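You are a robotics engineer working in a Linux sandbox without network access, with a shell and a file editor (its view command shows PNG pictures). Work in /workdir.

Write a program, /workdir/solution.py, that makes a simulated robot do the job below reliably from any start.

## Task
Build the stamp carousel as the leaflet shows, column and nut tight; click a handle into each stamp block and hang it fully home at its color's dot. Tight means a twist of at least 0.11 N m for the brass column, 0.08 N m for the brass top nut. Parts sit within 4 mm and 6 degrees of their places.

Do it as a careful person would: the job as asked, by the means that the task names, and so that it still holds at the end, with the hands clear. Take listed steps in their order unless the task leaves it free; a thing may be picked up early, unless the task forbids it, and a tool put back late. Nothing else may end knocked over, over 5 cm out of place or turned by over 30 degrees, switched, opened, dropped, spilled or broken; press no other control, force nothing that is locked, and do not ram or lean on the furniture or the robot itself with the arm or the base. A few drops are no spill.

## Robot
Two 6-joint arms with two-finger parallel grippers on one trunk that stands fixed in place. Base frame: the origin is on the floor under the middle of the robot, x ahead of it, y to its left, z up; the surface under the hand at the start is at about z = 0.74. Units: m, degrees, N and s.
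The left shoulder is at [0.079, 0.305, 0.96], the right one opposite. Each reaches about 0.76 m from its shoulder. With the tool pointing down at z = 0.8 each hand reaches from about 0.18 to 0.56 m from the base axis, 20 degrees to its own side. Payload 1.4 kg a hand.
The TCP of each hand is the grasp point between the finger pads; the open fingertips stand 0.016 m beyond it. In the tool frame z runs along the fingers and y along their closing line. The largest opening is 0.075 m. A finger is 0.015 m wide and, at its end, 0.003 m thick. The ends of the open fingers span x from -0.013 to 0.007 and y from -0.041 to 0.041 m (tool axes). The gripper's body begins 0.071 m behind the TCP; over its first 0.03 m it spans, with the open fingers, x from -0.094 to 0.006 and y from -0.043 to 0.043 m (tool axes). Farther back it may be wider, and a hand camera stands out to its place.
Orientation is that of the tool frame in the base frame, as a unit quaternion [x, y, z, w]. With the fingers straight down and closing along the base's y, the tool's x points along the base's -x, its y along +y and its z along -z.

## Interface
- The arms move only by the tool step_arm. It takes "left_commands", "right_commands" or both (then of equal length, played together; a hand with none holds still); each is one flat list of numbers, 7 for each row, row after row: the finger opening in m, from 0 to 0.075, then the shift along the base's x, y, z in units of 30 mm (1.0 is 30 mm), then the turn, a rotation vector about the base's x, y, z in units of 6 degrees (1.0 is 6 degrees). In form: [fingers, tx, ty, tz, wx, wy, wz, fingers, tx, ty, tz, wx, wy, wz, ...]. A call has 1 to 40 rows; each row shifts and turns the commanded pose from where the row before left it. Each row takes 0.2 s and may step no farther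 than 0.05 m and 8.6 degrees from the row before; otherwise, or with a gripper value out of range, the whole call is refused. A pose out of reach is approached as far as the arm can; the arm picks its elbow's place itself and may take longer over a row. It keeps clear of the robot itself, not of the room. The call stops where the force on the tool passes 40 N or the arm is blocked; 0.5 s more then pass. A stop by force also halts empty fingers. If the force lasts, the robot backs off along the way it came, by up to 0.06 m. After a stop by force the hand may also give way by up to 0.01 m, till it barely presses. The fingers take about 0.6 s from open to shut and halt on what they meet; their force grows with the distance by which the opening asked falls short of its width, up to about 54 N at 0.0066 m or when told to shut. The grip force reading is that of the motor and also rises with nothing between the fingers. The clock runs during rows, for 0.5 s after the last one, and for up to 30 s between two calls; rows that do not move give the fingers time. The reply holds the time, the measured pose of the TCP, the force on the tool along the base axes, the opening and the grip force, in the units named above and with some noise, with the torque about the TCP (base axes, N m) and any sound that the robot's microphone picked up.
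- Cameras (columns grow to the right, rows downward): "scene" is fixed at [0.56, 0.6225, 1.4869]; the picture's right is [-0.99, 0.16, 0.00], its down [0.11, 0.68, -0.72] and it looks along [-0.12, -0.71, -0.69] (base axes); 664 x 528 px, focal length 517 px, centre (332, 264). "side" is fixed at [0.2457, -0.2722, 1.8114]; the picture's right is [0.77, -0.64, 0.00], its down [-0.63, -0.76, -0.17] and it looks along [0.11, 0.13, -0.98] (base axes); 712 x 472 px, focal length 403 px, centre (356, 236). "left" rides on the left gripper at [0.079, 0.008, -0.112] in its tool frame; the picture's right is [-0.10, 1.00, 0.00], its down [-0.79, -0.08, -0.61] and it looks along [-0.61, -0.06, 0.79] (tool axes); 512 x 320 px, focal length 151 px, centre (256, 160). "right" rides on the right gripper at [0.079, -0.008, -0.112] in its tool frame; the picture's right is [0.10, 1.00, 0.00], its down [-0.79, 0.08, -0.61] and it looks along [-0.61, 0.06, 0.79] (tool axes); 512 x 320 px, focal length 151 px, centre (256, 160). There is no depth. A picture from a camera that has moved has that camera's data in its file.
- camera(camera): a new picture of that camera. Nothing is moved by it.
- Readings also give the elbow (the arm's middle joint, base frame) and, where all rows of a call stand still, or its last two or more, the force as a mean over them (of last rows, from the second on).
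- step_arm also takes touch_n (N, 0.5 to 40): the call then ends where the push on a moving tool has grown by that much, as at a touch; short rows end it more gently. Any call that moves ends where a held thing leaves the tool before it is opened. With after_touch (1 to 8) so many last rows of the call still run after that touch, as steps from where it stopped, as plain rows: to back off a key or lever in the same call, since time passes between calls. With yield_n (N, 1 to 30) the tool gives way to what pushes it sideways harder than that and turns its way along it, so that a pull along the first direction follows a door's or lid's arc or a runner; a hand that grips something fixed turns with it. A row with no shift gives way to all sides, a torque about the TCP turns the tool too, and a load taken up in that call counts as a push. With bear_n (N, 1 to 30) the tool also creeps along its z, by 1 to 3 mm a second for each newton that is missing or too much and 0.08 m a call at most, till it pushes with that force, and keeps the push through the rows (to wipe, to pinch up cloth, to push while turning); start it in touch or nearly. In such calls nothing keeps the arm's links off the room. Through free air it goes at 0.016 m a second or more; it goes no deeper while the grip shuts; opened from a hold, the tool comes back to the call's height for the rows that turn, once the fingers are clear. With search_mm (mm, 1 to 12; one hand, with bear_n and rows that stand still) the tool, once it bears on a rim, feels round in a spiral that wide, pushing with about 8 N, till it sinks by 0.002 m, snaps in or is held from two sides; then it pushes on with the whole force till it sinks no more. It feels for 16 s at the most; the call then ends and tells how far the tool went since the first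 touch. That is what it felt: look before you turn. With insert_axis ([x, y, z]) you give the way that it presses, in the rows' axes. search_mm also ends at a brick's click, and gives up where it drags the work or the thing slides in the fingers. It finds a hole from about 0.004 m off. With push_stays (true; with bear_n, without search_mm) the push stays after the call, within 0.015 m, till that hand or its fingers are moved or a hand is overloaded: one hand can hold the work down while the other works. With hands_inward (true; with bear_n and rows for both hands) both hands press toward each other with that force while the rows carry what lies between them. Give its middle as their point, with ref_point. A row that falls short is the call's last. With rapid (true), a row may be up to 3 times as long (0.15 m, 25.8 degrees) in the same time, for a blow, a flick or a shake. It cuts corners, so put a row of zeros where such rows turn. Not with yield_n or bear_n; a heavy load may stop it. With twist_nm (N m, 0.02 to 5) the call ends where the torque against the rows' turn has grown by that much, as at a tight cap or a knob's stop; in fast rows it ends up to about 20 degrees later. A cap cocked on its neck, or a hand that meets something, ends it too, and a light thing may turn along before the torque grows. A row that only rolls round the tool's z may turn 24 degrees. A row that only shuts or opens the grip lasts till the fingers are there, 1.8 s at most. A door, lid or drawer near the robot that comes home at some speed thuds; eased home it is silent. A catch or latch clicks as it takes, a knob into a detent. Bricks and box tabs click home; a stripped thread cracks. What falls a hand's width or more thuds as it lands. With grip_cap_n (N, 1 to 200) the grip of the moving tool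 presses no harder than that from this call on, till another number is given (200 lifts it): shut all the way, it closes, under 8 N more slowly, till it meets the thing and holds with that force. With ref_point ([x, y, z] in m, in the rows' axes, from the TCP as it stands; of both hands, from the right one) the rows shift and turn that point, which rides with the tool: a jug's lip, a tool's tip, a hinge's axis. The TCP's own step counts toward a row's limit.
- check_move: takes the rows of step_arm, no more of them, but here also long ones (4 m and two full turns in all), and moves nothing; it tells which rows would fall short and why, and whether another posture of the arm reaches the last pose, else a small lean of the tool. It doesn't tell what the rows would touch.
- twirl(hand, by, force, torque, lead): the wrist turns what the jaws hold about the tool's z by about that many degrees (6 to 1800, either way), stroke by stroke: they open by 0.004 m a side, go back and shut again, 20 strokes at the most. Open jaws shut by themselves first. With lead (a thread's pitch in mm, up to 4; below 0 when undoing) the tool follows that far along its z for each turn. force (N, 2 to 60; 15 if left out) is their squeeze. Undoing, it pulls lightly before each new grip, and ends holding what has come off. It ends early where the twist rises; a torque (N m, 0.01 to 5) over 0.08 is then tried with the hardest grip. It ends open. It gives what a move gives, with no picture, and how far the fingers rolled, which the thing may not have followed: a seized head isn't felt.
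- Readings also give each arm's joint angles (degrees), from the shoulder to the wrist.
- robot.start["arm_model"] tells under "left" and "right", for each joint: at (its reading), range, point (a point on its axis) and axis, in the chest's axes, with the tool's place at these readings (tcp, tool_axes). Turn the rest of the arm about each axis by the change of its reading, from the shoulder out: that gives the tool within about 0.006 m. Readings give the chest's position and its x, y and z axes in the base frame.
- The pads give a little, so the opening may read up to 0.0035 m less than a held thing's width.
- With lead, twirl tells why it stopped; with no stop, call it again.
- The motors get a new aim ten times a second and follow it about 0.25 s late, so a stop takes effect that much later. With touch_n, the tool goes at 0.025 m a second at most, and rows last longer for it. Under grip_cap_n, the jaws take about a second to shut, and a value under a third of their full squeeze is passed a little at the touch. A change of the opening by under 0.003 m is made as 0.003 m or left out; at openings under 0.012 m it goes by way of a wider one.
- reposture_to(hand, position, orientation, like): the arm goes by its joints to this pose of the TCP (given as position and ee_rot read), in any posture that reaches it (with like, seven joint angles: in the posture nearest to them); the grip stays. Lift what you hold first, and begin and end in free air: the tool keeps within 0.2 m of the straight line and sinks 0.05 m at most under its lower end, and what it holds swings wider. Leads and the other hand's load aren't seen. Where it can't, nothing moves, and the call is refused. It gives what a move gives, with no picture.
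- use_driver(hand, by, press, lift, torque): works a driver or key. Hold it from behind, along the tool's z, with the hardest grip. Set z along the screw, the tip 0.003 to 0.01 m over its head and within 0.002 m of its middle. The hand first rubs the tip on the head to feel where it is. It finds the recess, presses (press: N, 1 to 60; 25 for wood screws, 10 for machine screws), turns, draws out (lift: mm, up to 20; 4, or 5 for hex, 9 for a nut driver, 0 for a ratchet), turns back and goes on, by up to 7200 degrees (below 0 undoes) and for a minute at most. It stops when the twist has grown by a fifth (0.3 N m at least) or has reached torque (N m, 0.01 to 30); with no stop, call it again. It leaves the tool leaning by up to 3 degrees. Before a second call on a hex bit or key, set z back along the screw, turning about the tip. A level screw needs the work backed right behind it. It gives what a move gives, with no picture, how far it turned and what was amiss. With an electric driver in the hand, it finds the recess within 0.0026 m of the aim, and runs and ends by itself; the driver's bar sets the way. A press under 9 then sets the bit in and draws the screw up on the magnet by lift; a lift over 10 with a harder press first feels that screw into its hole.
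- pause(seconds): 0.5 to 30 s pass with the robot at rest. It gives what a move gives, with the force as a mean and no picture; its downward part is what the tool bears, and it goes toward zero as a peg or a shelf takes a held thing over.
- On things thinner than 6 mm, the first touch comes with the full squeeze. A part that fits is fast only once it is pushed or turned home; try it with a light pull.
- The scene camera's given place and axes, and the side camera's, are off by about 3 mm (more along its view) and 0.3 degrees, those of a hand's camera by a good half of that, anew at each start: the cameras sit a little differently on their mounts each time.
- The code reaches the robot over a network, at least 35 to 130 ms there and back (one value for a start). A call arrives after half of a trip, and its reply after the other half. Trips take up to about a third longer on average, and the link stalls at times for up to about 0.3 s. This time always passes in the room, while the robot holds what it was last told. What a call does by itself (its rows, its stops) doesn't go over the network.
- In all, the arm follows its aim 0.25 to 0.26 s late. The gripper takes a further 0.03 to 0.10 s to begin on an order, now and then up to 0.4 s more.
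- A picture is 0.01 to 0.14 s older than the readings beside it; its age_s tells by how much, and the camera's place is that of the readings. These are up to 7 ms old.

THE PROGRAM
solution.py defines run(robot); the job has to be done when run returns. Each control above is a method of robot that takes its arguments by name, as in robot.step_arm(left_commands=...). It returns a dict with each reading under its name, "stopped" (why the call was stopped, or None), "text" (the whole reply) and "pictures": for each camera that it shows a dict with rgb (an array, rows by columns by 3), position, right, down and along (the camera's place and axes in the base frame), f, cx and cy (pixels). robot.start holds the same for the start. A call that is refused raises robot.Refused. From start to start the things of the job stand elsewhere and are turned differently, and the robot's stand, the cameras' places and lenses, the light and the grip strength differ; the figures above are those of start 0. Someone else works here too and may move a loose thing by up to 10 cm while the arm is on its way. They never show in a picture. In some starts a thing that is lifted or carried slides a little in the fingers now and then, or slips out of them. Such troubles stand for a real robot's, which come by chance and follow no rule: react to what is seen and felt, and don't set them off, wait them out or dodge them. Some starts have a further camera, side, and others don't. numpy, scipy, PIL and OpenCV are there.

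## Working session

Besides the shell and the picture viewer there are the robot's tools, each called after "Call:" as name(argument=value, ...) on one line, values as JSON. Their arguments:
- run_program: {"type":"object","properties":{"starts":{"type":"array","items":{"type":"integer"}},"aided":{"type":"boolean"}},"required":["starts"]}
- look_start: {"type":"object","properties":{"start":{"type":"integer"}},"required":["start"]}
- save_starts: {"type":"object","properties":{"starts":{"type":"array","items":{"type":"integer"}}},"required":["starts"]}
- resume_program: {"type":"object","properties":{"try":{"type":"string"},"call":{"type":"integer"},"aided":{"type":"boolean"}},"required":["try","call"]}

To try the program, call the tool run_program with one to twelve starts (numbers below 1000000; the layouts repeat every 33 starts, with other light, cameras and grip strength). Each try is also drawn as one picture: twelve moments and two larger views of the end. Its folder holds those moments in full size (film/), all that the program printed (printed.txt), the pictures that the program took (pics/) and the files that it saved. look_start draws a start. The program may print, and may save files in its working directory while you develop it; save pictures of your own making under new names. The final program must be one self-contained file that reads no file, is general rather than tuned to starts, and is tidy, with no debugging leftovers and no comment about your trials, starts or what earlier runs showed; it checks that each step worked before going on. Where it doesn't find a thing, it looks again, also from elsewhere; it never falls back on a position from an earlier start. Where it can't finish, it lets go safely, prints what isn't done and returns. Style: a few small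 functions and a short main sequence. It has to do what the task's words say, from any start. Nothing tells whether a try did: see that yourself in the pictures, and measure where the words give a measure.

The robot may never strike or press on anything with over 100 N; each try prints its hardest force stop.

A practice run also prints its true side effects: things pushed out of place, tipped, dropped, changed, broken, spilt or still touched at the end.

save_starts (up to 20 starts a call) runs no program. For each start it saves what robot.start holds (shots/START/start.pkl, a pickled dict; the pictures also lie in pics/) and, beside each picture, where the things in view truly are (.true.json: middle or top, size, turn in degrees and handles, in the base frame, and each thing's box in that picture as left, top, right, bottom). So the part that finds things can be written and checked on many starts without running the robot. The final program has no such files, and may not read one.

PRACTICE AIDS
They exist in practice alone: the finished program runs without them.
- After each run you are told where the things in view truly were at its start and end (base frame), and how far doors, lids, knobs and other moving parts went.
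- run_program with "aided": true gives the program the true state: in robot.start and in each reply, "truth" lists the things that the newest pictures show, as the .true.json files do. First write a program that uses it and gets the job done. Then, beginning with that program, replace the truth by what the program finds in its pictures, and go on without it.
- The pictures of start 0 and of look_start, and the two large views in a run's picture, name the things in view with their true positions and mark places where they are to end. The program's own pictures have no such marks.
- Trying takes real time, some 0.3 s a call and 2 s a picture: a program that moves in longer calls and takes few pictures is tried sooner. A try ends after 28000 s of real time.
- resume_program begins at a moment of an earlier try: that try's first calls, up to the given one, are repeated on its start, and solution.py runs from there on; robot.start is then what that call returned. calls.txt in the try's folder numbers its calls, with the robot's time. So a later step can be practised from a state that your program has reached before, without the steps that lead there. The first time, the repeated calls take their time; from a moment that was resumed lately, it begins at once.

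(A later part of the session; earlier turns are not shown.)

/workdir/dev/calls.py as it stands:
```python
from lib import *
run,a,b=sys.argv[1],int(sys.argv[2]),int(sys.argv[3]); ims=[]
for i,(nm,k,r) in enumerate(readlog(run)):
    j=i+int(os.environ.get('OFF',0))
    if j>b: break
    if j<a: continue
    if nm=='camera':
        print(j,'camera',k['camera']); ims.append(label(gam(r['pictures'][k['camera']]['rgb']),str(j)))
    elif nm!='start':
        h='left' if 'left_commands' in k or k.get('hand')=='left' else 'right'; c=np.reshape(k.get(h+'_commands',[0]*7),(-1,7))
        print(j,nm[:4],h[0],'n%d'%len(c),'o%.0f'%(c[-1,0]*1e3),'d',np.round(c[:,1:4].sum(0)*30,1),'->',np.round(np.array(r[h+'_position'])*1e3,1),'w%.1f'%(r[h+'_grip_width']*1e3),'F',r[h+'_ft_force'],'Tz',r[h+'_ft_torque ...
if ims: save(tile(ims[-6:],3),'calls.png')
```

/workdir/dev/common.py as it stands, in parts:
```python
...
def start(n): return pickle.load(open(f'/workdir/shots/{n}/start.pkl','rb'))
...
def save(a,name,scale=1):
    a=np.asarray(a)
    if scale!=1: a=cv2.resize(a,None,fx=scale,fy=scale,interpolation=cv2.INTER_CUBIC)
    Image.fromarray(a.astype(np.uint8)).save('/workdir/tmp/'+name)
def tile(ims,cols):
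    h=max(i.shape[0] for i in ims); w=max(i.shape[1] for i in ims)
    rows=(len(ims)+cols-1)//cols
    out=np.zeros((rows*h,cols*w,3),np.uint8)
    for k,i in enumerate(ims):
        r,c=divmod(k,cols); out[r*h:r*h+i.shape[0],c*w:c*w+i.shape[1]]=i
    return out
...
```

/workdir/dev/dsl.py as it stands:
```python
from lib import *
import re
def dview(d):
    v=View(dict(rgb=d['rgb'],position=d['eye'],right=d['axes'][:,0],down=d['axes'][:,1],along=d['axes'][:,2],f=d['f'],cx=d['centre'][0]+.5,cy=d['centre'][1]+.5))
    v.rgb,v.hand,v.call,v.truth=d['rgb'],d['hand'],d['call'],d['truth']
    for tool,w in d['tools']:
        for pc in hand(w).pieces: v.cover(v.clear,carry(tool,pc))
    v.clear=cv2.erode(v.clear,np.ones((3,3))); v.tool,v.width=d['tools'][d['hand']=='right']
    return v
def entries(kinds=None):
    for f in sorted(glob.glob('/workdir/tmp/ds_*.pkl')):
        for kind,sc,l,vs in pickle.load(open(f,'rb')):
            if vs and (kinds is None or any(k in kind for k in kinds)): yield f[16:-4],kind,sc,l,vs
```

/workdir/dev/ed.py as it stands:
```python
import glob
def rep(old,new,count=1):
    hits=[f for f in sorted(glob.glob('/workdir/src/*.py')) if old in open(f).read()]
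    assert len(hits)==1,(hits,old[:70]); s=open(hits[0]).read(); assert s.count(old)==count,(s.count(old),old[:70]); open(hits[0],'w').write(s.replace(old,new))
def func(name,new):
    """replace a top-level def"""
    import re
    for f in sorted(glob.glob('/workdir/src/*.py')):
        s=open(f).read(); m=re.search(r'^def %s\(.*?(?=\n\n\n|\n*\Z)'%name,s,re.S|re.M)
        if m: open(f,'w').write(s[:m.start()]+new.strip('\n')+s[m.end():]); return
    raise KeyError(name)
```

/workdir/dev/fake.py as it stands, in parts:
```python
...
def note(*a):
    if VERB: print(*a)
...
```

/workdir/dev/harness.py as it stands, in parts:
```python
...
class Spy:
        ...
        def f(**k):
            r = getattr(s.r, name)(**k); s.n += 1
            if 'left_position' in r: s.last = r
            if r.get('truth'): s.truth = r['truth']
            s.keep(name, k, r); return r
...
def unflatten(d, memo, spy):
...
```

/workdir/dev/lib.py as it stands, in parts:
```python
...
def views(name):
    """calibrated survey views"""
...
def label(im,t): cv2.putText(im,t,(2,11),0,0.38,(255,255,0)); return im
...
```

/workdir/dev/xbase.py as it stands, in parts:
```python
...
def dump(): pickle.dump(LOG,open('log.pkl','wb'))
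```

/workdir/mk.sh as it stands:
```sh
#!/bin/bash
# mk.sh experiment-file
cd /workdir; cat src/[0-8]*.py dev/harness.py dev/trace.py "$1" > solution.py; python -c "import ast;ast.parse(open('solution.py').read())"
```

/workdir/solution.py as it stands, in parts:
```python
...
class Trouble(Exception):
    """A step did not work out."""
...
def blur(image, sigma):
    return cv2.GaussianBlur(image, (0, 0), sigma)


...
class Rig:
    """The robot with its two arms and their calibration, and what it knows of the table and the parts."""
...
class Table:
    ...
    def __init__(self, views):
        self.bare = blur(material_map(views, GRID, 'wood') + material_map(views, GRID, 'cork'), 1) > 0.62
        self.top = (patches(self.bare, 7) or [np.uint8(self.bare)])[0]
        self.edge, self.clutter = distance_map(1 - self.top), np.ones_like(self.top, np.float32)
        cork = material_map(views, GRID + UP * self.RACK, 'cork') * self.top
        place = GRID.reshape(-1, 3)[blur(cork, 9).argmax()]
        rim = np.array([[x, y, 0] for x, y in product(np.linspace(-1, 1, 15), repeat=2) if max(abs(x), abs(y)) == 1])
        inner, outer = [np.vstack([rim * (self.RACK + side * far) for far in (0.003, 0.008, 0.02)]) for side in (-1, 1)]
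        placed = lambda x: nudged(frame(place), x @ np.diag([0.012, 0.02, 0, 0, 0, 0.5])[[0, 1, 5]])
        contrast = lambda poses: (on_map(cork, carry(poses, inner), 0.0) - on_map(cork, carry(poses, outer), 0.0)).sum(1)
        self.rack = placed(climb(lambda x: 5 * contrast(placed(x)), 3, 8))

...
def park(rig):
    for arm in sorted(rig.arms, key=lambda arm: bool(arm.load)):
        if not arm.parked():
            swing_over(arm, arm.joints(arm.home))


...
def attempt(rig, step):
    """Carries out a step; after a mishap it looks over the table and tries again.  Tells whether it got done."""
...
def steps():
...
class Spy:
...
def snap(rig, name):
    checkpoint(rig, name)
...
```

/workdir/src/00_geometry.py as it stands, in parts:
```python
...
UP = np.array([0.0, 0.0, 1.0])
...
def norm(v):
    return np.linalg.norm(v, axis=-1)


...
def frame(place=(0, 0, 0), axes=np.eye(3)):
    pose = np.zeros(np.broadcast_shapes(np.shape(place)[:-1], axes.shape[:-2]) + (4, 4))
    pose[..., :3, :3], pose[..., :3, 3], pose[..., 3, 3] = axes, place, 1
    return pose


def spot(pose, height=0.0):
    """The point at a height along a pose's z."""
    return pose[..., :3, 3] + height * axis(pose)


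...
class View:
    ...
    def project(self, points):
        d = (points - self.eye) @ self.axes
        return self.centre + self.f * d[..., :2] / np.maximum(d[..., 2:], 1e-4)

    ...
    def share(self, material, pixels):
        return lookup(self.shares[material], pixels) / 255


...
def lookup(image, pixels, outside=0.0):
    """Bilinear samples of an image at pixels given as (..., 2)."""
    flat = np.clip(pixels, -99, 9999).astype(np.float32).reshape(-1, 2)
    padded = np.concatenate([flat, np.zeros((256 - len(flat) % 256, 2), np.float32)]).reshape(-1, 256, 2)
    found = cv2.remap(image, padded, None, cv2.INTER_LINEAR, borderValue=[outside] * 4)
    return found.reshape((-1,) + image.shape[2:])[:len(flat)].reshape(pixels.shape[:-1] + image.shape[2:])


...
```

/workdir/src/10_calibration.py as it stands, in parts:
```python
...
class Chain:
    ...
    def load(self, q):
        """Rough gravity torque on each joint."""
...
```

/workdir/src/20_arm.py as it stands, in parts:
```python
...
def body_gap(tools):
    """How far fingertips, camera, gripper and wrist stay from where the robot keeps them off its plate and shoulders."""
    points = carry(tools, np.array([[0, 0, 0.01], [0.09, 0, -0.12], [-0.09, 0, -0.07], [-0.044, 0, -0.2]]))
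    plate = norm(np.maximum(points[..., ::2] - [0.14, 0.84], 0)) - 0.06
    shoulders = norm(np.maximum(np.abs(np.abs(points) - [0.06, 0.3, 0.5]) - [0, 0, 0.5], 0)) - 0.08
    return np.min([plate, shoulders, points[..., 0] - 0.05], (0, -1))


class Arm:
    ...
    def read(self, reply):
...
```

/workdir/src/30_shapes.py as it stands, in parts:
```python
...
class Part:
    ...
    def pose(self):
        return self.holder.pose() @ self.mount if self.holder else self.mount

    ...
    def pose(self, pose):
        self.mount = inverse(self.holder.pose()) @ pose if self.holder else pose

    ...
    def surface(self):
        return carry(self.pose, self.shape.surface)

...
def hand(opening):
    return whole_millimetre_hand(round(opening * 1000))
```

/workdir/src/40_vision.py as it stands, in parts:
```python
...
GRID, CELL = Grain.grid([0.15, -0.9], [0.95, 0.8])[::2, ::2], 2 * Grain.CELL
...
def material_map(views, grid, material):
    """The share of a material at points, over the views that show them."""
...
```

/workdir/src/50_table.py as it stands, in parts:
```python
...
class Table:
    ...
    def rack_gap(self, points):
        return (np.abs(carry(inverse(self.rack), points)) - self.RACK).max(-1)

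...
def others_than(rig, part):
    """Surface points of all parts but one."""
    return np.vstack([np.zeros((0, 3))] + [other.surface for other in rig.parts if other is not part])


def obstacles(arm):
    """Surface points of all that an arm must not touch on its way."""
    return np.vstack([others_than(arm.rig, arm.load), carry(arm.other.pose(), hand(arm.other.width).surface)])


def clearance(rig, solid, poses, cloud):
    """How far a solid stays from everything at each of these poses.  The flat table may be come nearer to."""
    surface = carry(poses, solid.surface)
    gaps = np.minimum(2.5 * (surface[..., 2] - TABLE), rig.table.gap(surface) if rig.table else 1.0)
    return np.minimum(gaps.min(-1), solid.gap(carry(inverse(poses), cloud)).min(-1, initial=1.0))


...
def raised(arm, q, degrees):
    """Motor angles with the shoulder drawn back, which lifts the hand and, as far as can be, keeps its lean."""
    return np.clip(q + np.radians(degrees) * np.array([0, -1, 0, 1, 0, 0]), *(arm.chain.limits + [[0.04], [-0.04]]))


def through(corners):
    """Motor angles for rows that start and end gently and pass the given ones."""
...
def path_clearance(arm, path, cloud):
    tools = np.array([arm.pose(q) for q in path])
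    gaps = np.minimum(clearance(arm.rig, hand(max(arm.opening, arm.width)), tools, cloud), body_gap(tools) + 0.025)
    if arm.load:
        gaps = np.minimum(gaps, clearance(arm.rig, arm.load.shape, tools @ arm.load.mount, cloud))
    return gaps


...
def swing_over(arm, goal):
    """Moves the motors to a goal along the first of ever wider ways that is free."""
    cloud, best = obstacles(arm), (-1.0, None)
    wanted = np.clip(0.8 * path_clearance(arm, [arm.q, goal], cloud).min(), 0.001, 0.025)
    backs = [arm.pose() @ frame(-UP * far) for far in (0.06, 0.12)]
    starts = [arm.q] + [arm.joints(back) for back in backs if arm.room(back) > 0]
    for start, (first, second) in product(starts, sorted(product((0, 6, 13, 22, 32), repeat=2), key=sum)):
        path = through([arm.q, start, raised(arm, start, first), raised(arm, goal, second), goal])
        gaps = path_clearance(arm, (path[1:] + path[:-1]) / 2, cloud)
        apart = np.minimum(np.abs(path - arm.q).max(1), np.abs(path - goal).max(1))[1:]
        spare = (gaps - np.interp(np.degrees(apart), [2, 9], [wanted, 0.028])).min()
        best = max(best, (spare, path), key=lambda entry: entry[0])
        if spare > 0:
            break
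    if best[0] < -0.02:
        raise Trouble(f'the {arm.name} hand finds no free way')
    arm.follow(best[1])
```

```bash
cd /workdir; python dev/calls.py 031_start6 44 52 | cut -c1-170; python dev/calls.py 031_start15 63 72 | cut -c1-170; sed -n '/TROUBLE/,/===== screw the col/p' runs/031_start15/notes.txt | grep -vE "meas (handle|\w+ block|nut|wheel|col)" | head -8 | cut -c1-170; grep -H "route foot" runs/03[01]*/notes.txt | awk -F: '{print $1,$2}' | sort -u -k1,1 | cut -c6-90; grep -c "foot.*\|blocked" /dev/null; grep -H "blocked" runs/03[01]*/notes.txt | cut -c6-120
```

```text
44 step r n5 o27 d [ 15.4   2.  -20.7] -> [ 618.3 -114.   787.2] w27.2 F [-0.3, -0.3, 0.3] Tz 0.02 t95 
45 step r n2 o27 d [-2.  -3.6 -1.2] -> [ 619.3 -116.4  787.3] w27.2 F [1.3, 0.7, -0.7] Tz -0.01 t96 
46 step r n2 o27 d [-2.2  2.4 -0.6] -> [ 617.4 -115.3  786.3] w27.2 F [-1.8, -0.7, 1.2] Tz -0.03 t96 
47 step r n1 o0 d [0. 0. 0.] -> [ 617.4 -116.3  786.3] w7.0 F [-1.4, 0.4, 0.0] Tz -0.01 t98 
48 step r n6 o0 d [45.7 15.  78.4] -> [ 620.2 -114.5  792.8] w7.0 F [-3.2, -0.8, -10.2] Tz 0.03 t99 
49 step r n6 o0 d [-4.  -1.5 52. ] -> [ 594.2 -122.2  788.1] w7.3 F [-0.4, 0.2, -5.9] Tz -0.03 t102 stopped in row 6 (right hand): the arm was blocked; the comm
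50 step r n6 o0 d [-3.1 -0.8 50.3] -> [ 583.4 -125.6  802.7] w7.0 F [-0.4, -0.1, -11.6] Tz 0.0 t103 
51 step r n19 o0 d [-402.7 -241.8   87.9] -> [ 218.6 -355.9  953.9] w7.0 F [1.7, 0.1, -10.2] Tz 0.01 t108 
52 step l n8 o58 d [  82.9 -106.3  -46.6] -> [306.1 238.3 908.7] w58.2 F [0.1, 0.9, 0.6] Tz -0.04 t110 
63 step l n5 o27 d [ 16.6  -6.3 -17.7] -> [588.4   4.4 780.5] w27.1 F [-3.5, 2.0, 1.4] Tz -0.01 t116 
64 step l n2 o27 d [-3.8 -0.9 -1.5] -> [587.7   3.9 781.1] w27.1 F [-0.3, 0.0, 0.2] Tz 0.05 t118 
65 step l n2 o27 d [-2.1  0.5 -1.2] -> [587.4   3.7 780.9] w27.1 F [-0.4, 0.3, 0.8] Tz 0.01 t118 
66 step l n2 o27 d [-1.8  0.7 -1. ] -> [587.3   4.  780.8] w27.1 F [-1.8, 0.8, 1.6] Tz 0.02 t120 
67 step l n2 o27 d [-2.1 -0.2 -0.9] -> [586.5   3.3 780.9] w27.1 F [-2.5, 1.0, 0.9] Tz -0.03 t120 
68 step l n2 o27 d [-0.1  2.7 -0.9] -> [586.3   3.6 780.9] w27.1 F [-0.5, 1.6, 1.4] Tz -0.02 t122 
69 step l n1 o0 d [0. 0. 0.] -> [585.2   3.8 780.7] w7.0 F [-1.9, 1.2, 0.3] Tz -0.01 t122 
70 step l n6 o0 d [ 46.6 -26.8  90.5] -> [587.2   3.6 784.6] w7.0 F [-4.2, 1.8, -9.2] Tz -0.03 t124 
71 step l n6 o0 d [-2.4 -1.4 58.8] -> [559.6  17.8 783.2] w7.0 F [-0.5, -1.6, -5.9] Tz -0.02 t127 stopped in row 6 (left hand): the arm was blocked; the comma
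72 step l n6 o0 d [-2.7  1.5 50.8] -> [544.1  26.5 790.9] w7.0 F [2.0, -0.4, -11.3] Tz -0.02 t128 
TROUBLE the left arm stopped: stopped in row 6 (left hand): the arm was blocked; the commanded pose is now the measured one
#72 t=128 survey 
#92 t=163 move foot
#92 t=163 put L
  #94 meas foot sc 0.93 d[7.8 -4.7 2.4] r17.7 in hand [-3.7 -1.2 16.2] a[-0.37  0.   -0.93] true-[0.2 -1.5 0.9] tilt 18.1/22 
  #100 meas foot sc 0.96 d[-2.5 0.7 -0.6] r0.1 at [403.4 140.6 739.4] true-[-1.6 0.6 -0.6] tilt 0.1/0 
CHECKPOINT 1 call 100
===== screw the column on call 100 t 191.1
030_start0/notes.txt   #22 t=41 route foot cost 4.7 R s26 tilt0 at[-4.0 14.0] o27 c4.
030_start10/notes.txt   #22 t=43 route foot cost 4.7 L s26 tilt0 at[-4.0 14.0] o27 c4
030_start11/notes.txt   #22 t=42 route foot cost 4.7 R s26 tilt0 at[-4.0 14.0] o27 c4
030_start12/notes.txt   #38 t=82 route foot cost 30.0  (0.1s)
030_start3/notes.txt   #22 t=43 route foot cost 4.7 R s26 tilt0 at[-4.0 14.0] o27 c4.
030_start4/notes.txt   #54 t=111 route foot cost 4.7 L s26 tilt0 at[-4.0 14.0] o27 c4
030_start6/notes.txt   #37 t=81 route foot cost 30.0  (0.1s)
030_start7/notes.txt   #69 t=128 route foot cost 30.0  (0.2s)
030_start8/notes.txt   #22 t=41 route foot cost 30.0  (0.1s)
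030_start9/notes.txt   #39 t=78 route foot cost 30.0  (0.1s)
031_start0/notes.txt   #22 t=41 route foot cost 4.7 R s26 tilt0 at[-4.0 14.0] o27 c4.
031_start11/notes.txt   #22 t=41 route foot cost 4.7 R s26 tilt0 at[-4.0 14.0] o27 c4
031_start12/notes.txt   #37 t=89 route foot cost 9.6 R s26 tilt40 at[-1.0 14.0] o27 c
031_start13/notes.txt   #57 t=110 route foot cost 8.0 R s26 tilt20 at[-1.0 14.0] o27 
031_start15/notes.txt   #58 t=108 route foot cost 9.6 L s26 tilt40 at[-1.0 14.0] o27 
031_start21/notes.txt   #22 t=40 route foot cost 5.8 R s26 tilt0 at[-4.0 14.0] o27 c4
031_start31/notes.txt   #56 t=116 route foot cost 4.7 L s26 tilt0 at[-4.0 14.0] o27 c
031_start4/notes.txt   #64 t=120 route foot cost 4.7 L s26 tilt0 at[-4.0 14.0] o27 c4
031_start5/notes.txt   #39 t=88 route foot cost 8.2 R s26 tilt30 at[-1.0 14.0] o27 c6
031_start6/notes.txt   #37 t=82 route foot cost 8.6 R s26 tilt30 at[-1.0 14.0] o27 c6
031_start7/notes.txt   #74 t=128 route foot cost 8.2 R s26 tilt20 at[-1.0 14.0] o27 c
031_start8/notes.txt   #22 t=41 route foot cost 8.9 R s26 tilt30 at[-1.0 14.0] o27 c6
0
030_start0/notes.txt:TROUBLE the left arm stopped: stopped in row 6 (left hand): the arm was blocked; the commanded
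030_start0/notes.txt:TROUBLE the left arm stopped: stopped in row 6 (left hand): the arm was blocked; the commanded
030_start0/notes.txt:TROUBLE the left arm stopped: stopped in row 6 (left hand): the arm was blocked; the commanded
030_start0/notes.txt:TROUBLE the left arm stopped: stopped in row 6 (left hand): the arm was blocked (hand on the o
030_start0/notes.txt:TROUBLE the left arm stopped: stopped in row 6 (left hand): the arm was blocked (hand on the o
031_start12/notes.txt:TROUBLE the right arm stopped: stopped in row 6 (right hand): the arm was blocked; the comman
031_start15/notes.txt:TROUBLE the left arm stopped: stopped in row 6 (left hand): the arm was blocked; the commande
031_start6/notes.txt:TROUBLE the right arm stopped: stopped in row 6 (right hand): the arm was blocked; the command
```

```bash
cd /workdir; cat tmp/fk/{2,4,15,20}.txt | cut -c1-420; grep -H "free way" runs/03[01]*/notes.txt | cut -c6-90; sleep 200; cat tmp/o1.txt
```

```text
2 l [0.41 0.14] t1132 cpu96 blu:L2 foo:L5 col:L6 col:RL3 whe:R5 nut:R3 nut:L2 han:RL3 oraS:L3 red:L5 han:R1 redS:L3 han:RL3 purS:L3 han:RL4 **click a handle into the blue block: the left hand finds no free way** **hang the blue stamp: the blue stamp is not to be seen** gre:L3 han:R1 greS:L3 yel:R7 han:RL3 yelS:L3 **check the stamps: the blue stamp is not to be seen**
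4 l [0.4  0.15] t1145 cpu81 gre:L2 blu:L2 foo:L5 col:RL4 whe:R5 nut:R2 nut:L1 han:RL2 oraS:L3 han:RL2 redS:L3 han:RL3 purS:L3 blu:L1 han:R1 bluS:L3 gre:L1 han:RL14 **click a handle into the green block: the left hand finds no free way** **hang the green stamp: the green stamp is not to be seen** han:RL2 yelS:L4 **check the stamps: the green stamp is not to be seen**
15 l [0.42 0.12] t47 cpu10 yel:L1 blu:L2 foo:L10 **stand the foot in a free place: the left hand finds no free way**
20 l [0.37 0.2 ] t80 cpu5 gre:L2 blu:L2 foo:L5 col:RL5 **screw the column on: the left hand finds no free way**
21 r [ 0.41 -0.12] t1272 cpu96 foo:R6 col:LR11 whe:R6 whe:R3 nut:R2 han:RL2 oraS:R4 red:L3 han:R1 redS:R3 pur:L5 han:RL3 purS:R3 han:RL6 bluS:R4 gre:L4 han:RL9 greS:R3 yel:L5 han:R9 han:RL3 yelS:R3
22 l [0.41 0.16] t1232 cpu70 blu:L2 foo:R8 col:RL14 whe:R7 nut:R1 nut:L1 han:RL2 oraS:L3 red:L3 han:R1 redS:L3 han:RL3 purS:L4 han:RL3 bluS:L3 gre:L2 han:R2 han:RL2 greS:L3 han:RL5 yelS:L4
```

```bash
cd /workdir; cat > dev/w7.py <<'E'
import sys; ns=sys.argv[1:]; sys.argv=sys.argv[:1]
src=open('/workdir/dev/fake.py').read(); head,tail=src.split("for n in map(int,sys.argv[1:]):")
exec(head)
_sw=swing_over
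def swing_over(arm,goal):
    try: _sw(arm,goal)
    except Trouble as e:
        if 'free way' in str(e):
            cloud=obstacles(arm); path=through([arm.q,raised(arm,arm.q,13),raised(arm,goal,13),goal]); tools=np.array([arm.pose(q) for q in path]); o=arm.other
            print('FREEWAY',arm.name,arm.load and arm.load.kind,'from',spot(arm.pose()),np.degrees(arm.q).round(0),'to',spot(arm.pose(goal)),np.degrees(goal).round(0),'other',spot(o.pose()),o.load, [f.name for f in traceback.extract_stack()[-6:-1]])
            H=hand(max(arm.opening,arm.width)); mm0=lambda v:np.round(v*1e3).astype(int)
            print(' all ',mm0(path_clearance(arm,path,cloud))); print(' body',mm0(body_gap(tools)+0.025)); print(' tabl',mm0(clearance(arm.rig,H,tools,cloud[:0]))); print(' part',mm0(clearance(arm.rig,H,tools,others_than(arm.rig,arm.load))),flush=True)
            os._exit(0)
        raise
sys.argv+=ns
exec("for n in map(int,sys.argv[1:]):"+tail)
E
for n in 15 20; do timeout 300 python dev/w7.py $n | cut -c1-260; done; cat tmp/o1.txt | tail -2
```

```text
FREEWAY left None from [0.381 0.118 0.813] [ 38.  17. 131.   1. 118.  39.] to [0.22 0.35 0.95] [-14. -13. 123.  70.  90. -14.] other [ 0.22 -0.35  0.95] None ['take', 'take', 'pick', 'grasp', 'travel']
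 all  [26 23 19 13 -2 -2 -2 -2 -2 -2  7 22 35 40 40 40 40 40 40]
 body [ 61  60  61  64  75  86  99 102  80  60  45  39  41  49  54  54  54  55  56]
 tabl [26 23 19 13 -2 -2 -2 -2 -2 -2  7 22 35 46 57 56 56 58 59]
 part [26 23 19 13 -2 -2 -2 -2 -2 -2  7 22 35 40 40 40 40 40 40]
20 l [0.37 0.2 ] t302 cpu7 gre:L2 blu:L2 foo:L5 col:RL5 whe:30 **put the wheel on: no hand can take the wheel where it belongs**
22 l [0.41 0.16] t1232 cpu70 blu:L2 foo:R8 col:RL14 whe:R7 nut:R1 nut:L1 han:RL2 oraS:L3 red:L3 han:R1 redS:L3 han:RL3 purS:L4 han:RL3 bluS:L3 gre:L2 han:R2 han:RL2 greS:L3 han:RL5 yelS:L4
32 l [0.43 0.14] t1252 cpu72 blu:L2 foo:R8 col:RL15 whe:R9 whe:L3 nut:R3 nut:L2 han:RL2 oraS:L3 red:L6 han:R1 redS:L3 pur:L6 han:R1 purS:L3 han:RL2 bluS:L3 gre:R4 han:RL3 greS:L3 yel:L5 han:RL5 yelS:L4
```

```bash
cd /workdir; cat > dev/map2.py <<'E'
from lib import *
ims=[]
for run in sys.argv[1:]:
    d,n,last=pickle.loads(zlib.decompress(open(f'/workdir/runs/{run}/cp_0.pkl','rb').read())); rig,_=unflatten(d,{},None); tb=rig.table; S=1
    im=np.uint8(np.dstack([(tb.clutter<0)*200,tb.top*50+tb.bare*30,(tb.rack_gap(GRID)<0)*160]))
    for p in rig.parts:
        for c in np.int32((p.surface[:,:2]-GRID[0,0,:2])/CELL): im[c[0],c[1]]=255
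    ims.append(label(np.ascontiguousarray(im[::-1,::-1]),run))
    k=int(run.split('start')[1])%33
    if run.startswith('03'): pickle.dump((tb.__dict__,[(p.kind,p.pose,p.score) for p in rig.parts]),open(f'/workdir/tmp/w{k}.pkl','wb'))
save(tile(ims,4),'d1.png')
E
python - <<'E'
import pickle,numpy as np
for n in (2,4,15):
    d,P=pickle.load(open(f'/workdir/tmp/w{n}.pkl','rb')); c=np.argwhere(d['clutter']<0); print(n,len(c),(c.min(0)*0.004+[0.15,-0.9]) if len(c) else '')
E
python dev/map2.py 030_start{3,9,10} 031_start{0,4,5,6,7,8,11,12,13,15,21,31} 029_start2
```

```text
2 7543 [ 0.702 -0.524]
4 11841 [ 0.458 -0.556]
15 7263 [ 0.294 -0.6  ]
```

View /workdir/tmp/d1.png

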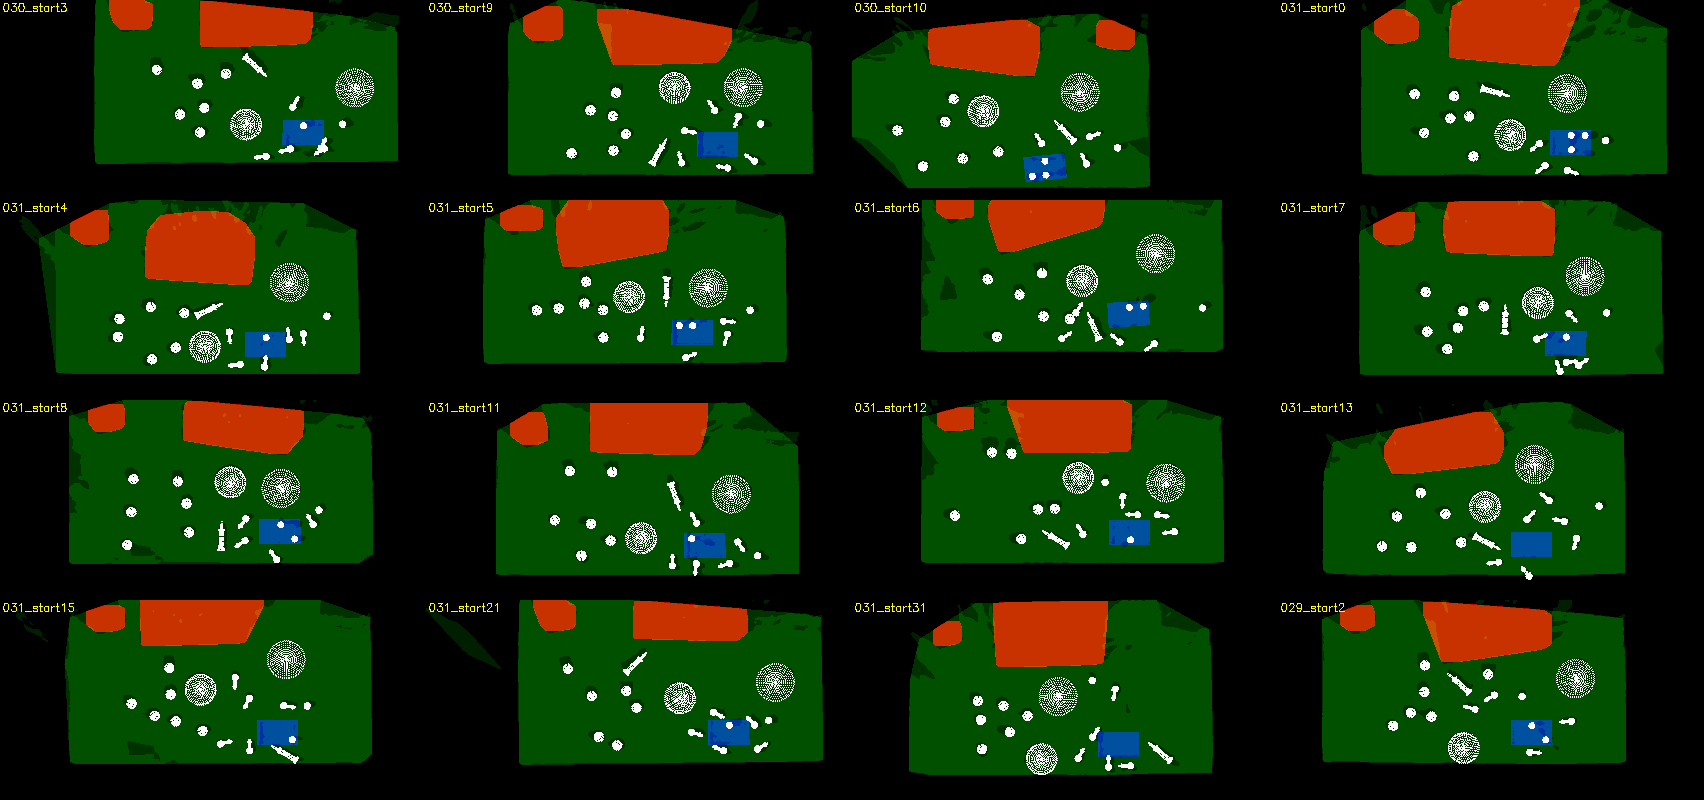

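```bash
cd /workdir; cat > dev/w8.py <<'E'
from dsl import *
ims=[]
for run in ('031_start15','031_start6','031_start8','031_start4'):
    td,S=pickle.load(open(f'/workdir/tmp/sv_{run}.pkl','rb'))
    V=[dview(dict(d,hand='left' if d['hand']=='scene' else d['hand'])) for d in S[0][1]]
    seen=sum(lookup(v.clear,v.project(GRID))*np.clip(v.f/norm(GRID-v.eye)/800,0,1) for v in V)
    w=material_map(V,GRID,'wood')+material_map(V,GRID,'cork')
    best=np.max([lookup(v.clear,v.project(GRID))*(v.share('wood',v.project(GRID))+v.share('cork',v.project(GRID)))*(v.f/norm(GRID-v.eye)>300) for v in V],0)
    for m in (seen/2,w,best): ims.append(np.dstack([np.uint8(np.clip(m,0,1)*255)[::-1,::-1]]*3))
    ims.append(gam(lookup(V[-1].rgb,V[-1].project(GRID)))[::-1,::-1])
save(tile(ims,4),'d1.png')
E
python dev/w8.py
```

```text
Traceback (most recent call last):
  File "/workdir/dev/w8.py", line 4, in <module>
    td,S=pickle.load(open(f'/workdir/tmp/sv_{run}.pkl','rb'))
                     ~~~~^^^^^^^^^^^^^^^^^^^^^^^^^^^^^^^^^^^
FileNotFoundError: [Errno 2] No such file or directory: '/workdir/tmp/sv_031_start6.pkl'
```

```bash
cd /workdir; ls tmp/sv_* | tr '\n' ' '; sed -i "s/('031_start15','031_start6','031_start8','031_start4')/('031_start15','030_start6','031_start31','031_start4')/" dev/w8.py; python dev/w8.py && echo ok
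```

```text
tmp/sv_029_start1.pkl tmp/sv_029_start2.pkl tmp/sv_029_start5.pkl tmp/sv_030_start10.pkl tmp/sv_030_start11.pkl tmp/sv_030_start3.pkl tmp/sv_030_start6.pkl tmp/sv_030_start9.pkl tmp/sv_031_start0.pkl tmp/sv_031_start12.pkl tmp/sv_031_start13.pkl tmp/sv_031_start15.pkl tmp/sv_031_start21.pkl tmp/sv_031_start31.pkl tmp/sv_031_start4.pkl tmp/sv_031_start5.pkl tmp/sv_031_start7.pkl ok
```

View /workdir/tmp/d1.png

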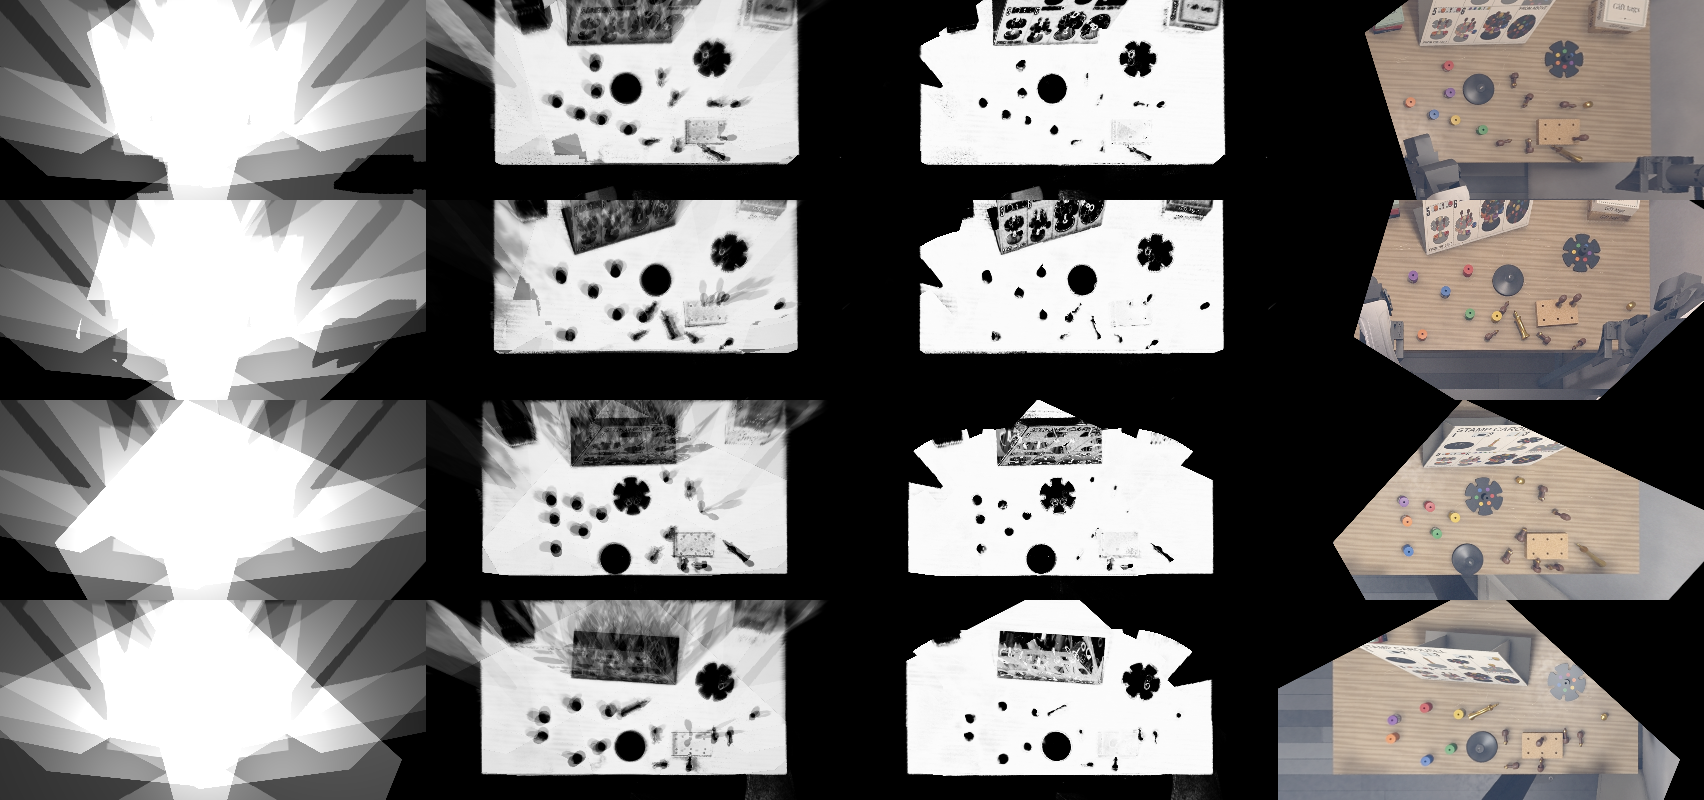

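```bash
cd /workdir; cat > dev/p3.py <<'E'
import sys; sys.path.insert(0,'/workdir/dev')
from ed import *
rep("""        self.bare = blur(material_map(views, GRID, 'wood') + material_map(views, GRID, 'cork'), 1) > 0.62
""","""        shares = [material_map(some, GRID, 'wood') + material_map(some, GRID, 'cork') for some in (views, views[:-1])]
        self.bare = blur(np.maximum(*shares), 1) > 0.62         # the arms hide some of it from the last view, the scene's
""")
E
python dev/p3.py; cat > dev/e17.py <<'E'
FAULT=[]
_likeliest=likeliest
def likeliest(*a):
    if FAULT: FAULT.pop(); raise Trouble('(practice: recovery from a failed seat)')
    return _likeliest(*a)
def experiment(robot):
    rig=Rig(Spy(robot)); todo=list(steps()); pick_=int(robot.start['left_position'][1]*1e4)%6
    drill=['red block','red block','blue block','blue block','nut on','column on'][pick_] if DRILL else 'none'
    for i,(name,step) in enumerate(todo):
        note('=====',name,'call',rig.robot.n,'t',rig.robot.last['time_s'])
        if name.endswith(drill): FAULT.append(1)
        if not attempt(rig,step):
            print('NOT DONE',name)
            for tidy in (free_hands, empty_hands, park): attempt(rig, tidy)
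            return
        snap(rig,str(i))
    park(rig); note('END call',rig.robot.n,'t',rig.robot.last['time_s']); print('DONE')
DRILL=True
E
./mk.sh dev/e17.py; python -c "import ast;ast.parse(open('solution.py').read())"; rm -rf old/src_run032; cp -r src old/src_run032; timeout 500 python dev/fake.py 15 4 | cut -c1-400; (python dev/s7.py 0 > tmp/s7_0.txt 2>&1 &) ; (python dev/s7.py 1 > tmp/s7_1.txt 2>&1 &)
```

```text
15 l [0.41 0.14] t1187 cpu57 yel:L2 blu:L2 foo:L10 col:RL3 whe:R7 whe:L5 nut:R2 nut:L2 han:RL2 oraS:L3 red:L6 han:R1 redS:L3 pur:L4 han:RL3 purS:L3 han:RL3 bluS:L3 han:RL3 greS:L3 han:RL4 **click a handle into the yellow block: the left hand finds no free way** **hang the yellow stamp: the yellow stamp is not to be seen** **check the stamps: the yellow stamp is not to be seen**
4 l [0.4  0.15] t1257 cpu72 gre:L2 blu:L2 foo:L5 col:RL5 whe:R5 nut:R2 nut:L1 han:RL2 oraS:L3 han:RL2 redS:L3 han:RL3 purS:L3 blu:L1 han:R1 bluS:L3 gre:L1 han:RL15 greS:L3 yel:L3 han:R2 han:RL3 yelS:L3
```

```bash
cd /workdir; timeout 500 python dev/w7.py 15 | cut -c1-300
```

```text
FREEWAY left handle from [ 0.422 -0.113  0.822] [ 37.  47.  98. -18.  45. -21.] to [0.37  0.347 0.838] [ -9.  26. 106.  48.  90.   4.] other [ 0.22 -0.35  0.95] None ['<module>', 'click_handle', 'seat', 'bring', 'travel']
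 all  [16 11 13 13  2 -6 13 15 -2 -3  7 40 40 40 40 40 32 25]
 body [234 233 231 227 226 222 214 204 194 186 180 171 150 139 151 158 153 150]
 tabl [ 92  95 104 134 143 186 237 228 230 241 269 291 318 342 306 254 219 201]
 part [16 11 13 13  2 -6 13 15  5  6 22 40 40 40 40 40 40 40]
```

```bash
cd /workdir; cat > dev/p3.py <<'E'
import sys; sys.path.insert(0,'/workdir/dev')
from ed import *
rep("""    backs = [arm.pose() @ frame(-UP * far) for far in (0.06, 0.12)]
""","""    backs = [back for far in (0.06, 0.12) for back in (arm.pose() @ frame(-UP * far), frame(UP * far) @ arm.pose())]
""")
E
python dev/p3.py; timeout 500 python dev/w7.py 15 | cut -c1-400; ./mk.sh dev/e17.py; rm -rf old/src_run032; cp -r src old/src_run032; cat tmp/s7_*.txt | grep '\*\*'; cat tmp/s7_*.txt | wc -l
```

```text
15 l [0.41 0.14] t1248 cpu66 yel:L2 blu:L2 foo:L10 col:RL3 whe:R7 whe:L5 nut:R2 nut:L2 han:RL2 oraS:L3 red:L6 han:R1 redS:L3 pur:L4 han:RL3 purS:L3 han:RL3 bluS:L3 han:RL3 greS:L3 han:RL4 yelS:L3
029_start1 311 6 / 6 0.59 0.59 0.63 **82/92 d34 0.34** 0.54 0.70 14s
23
```

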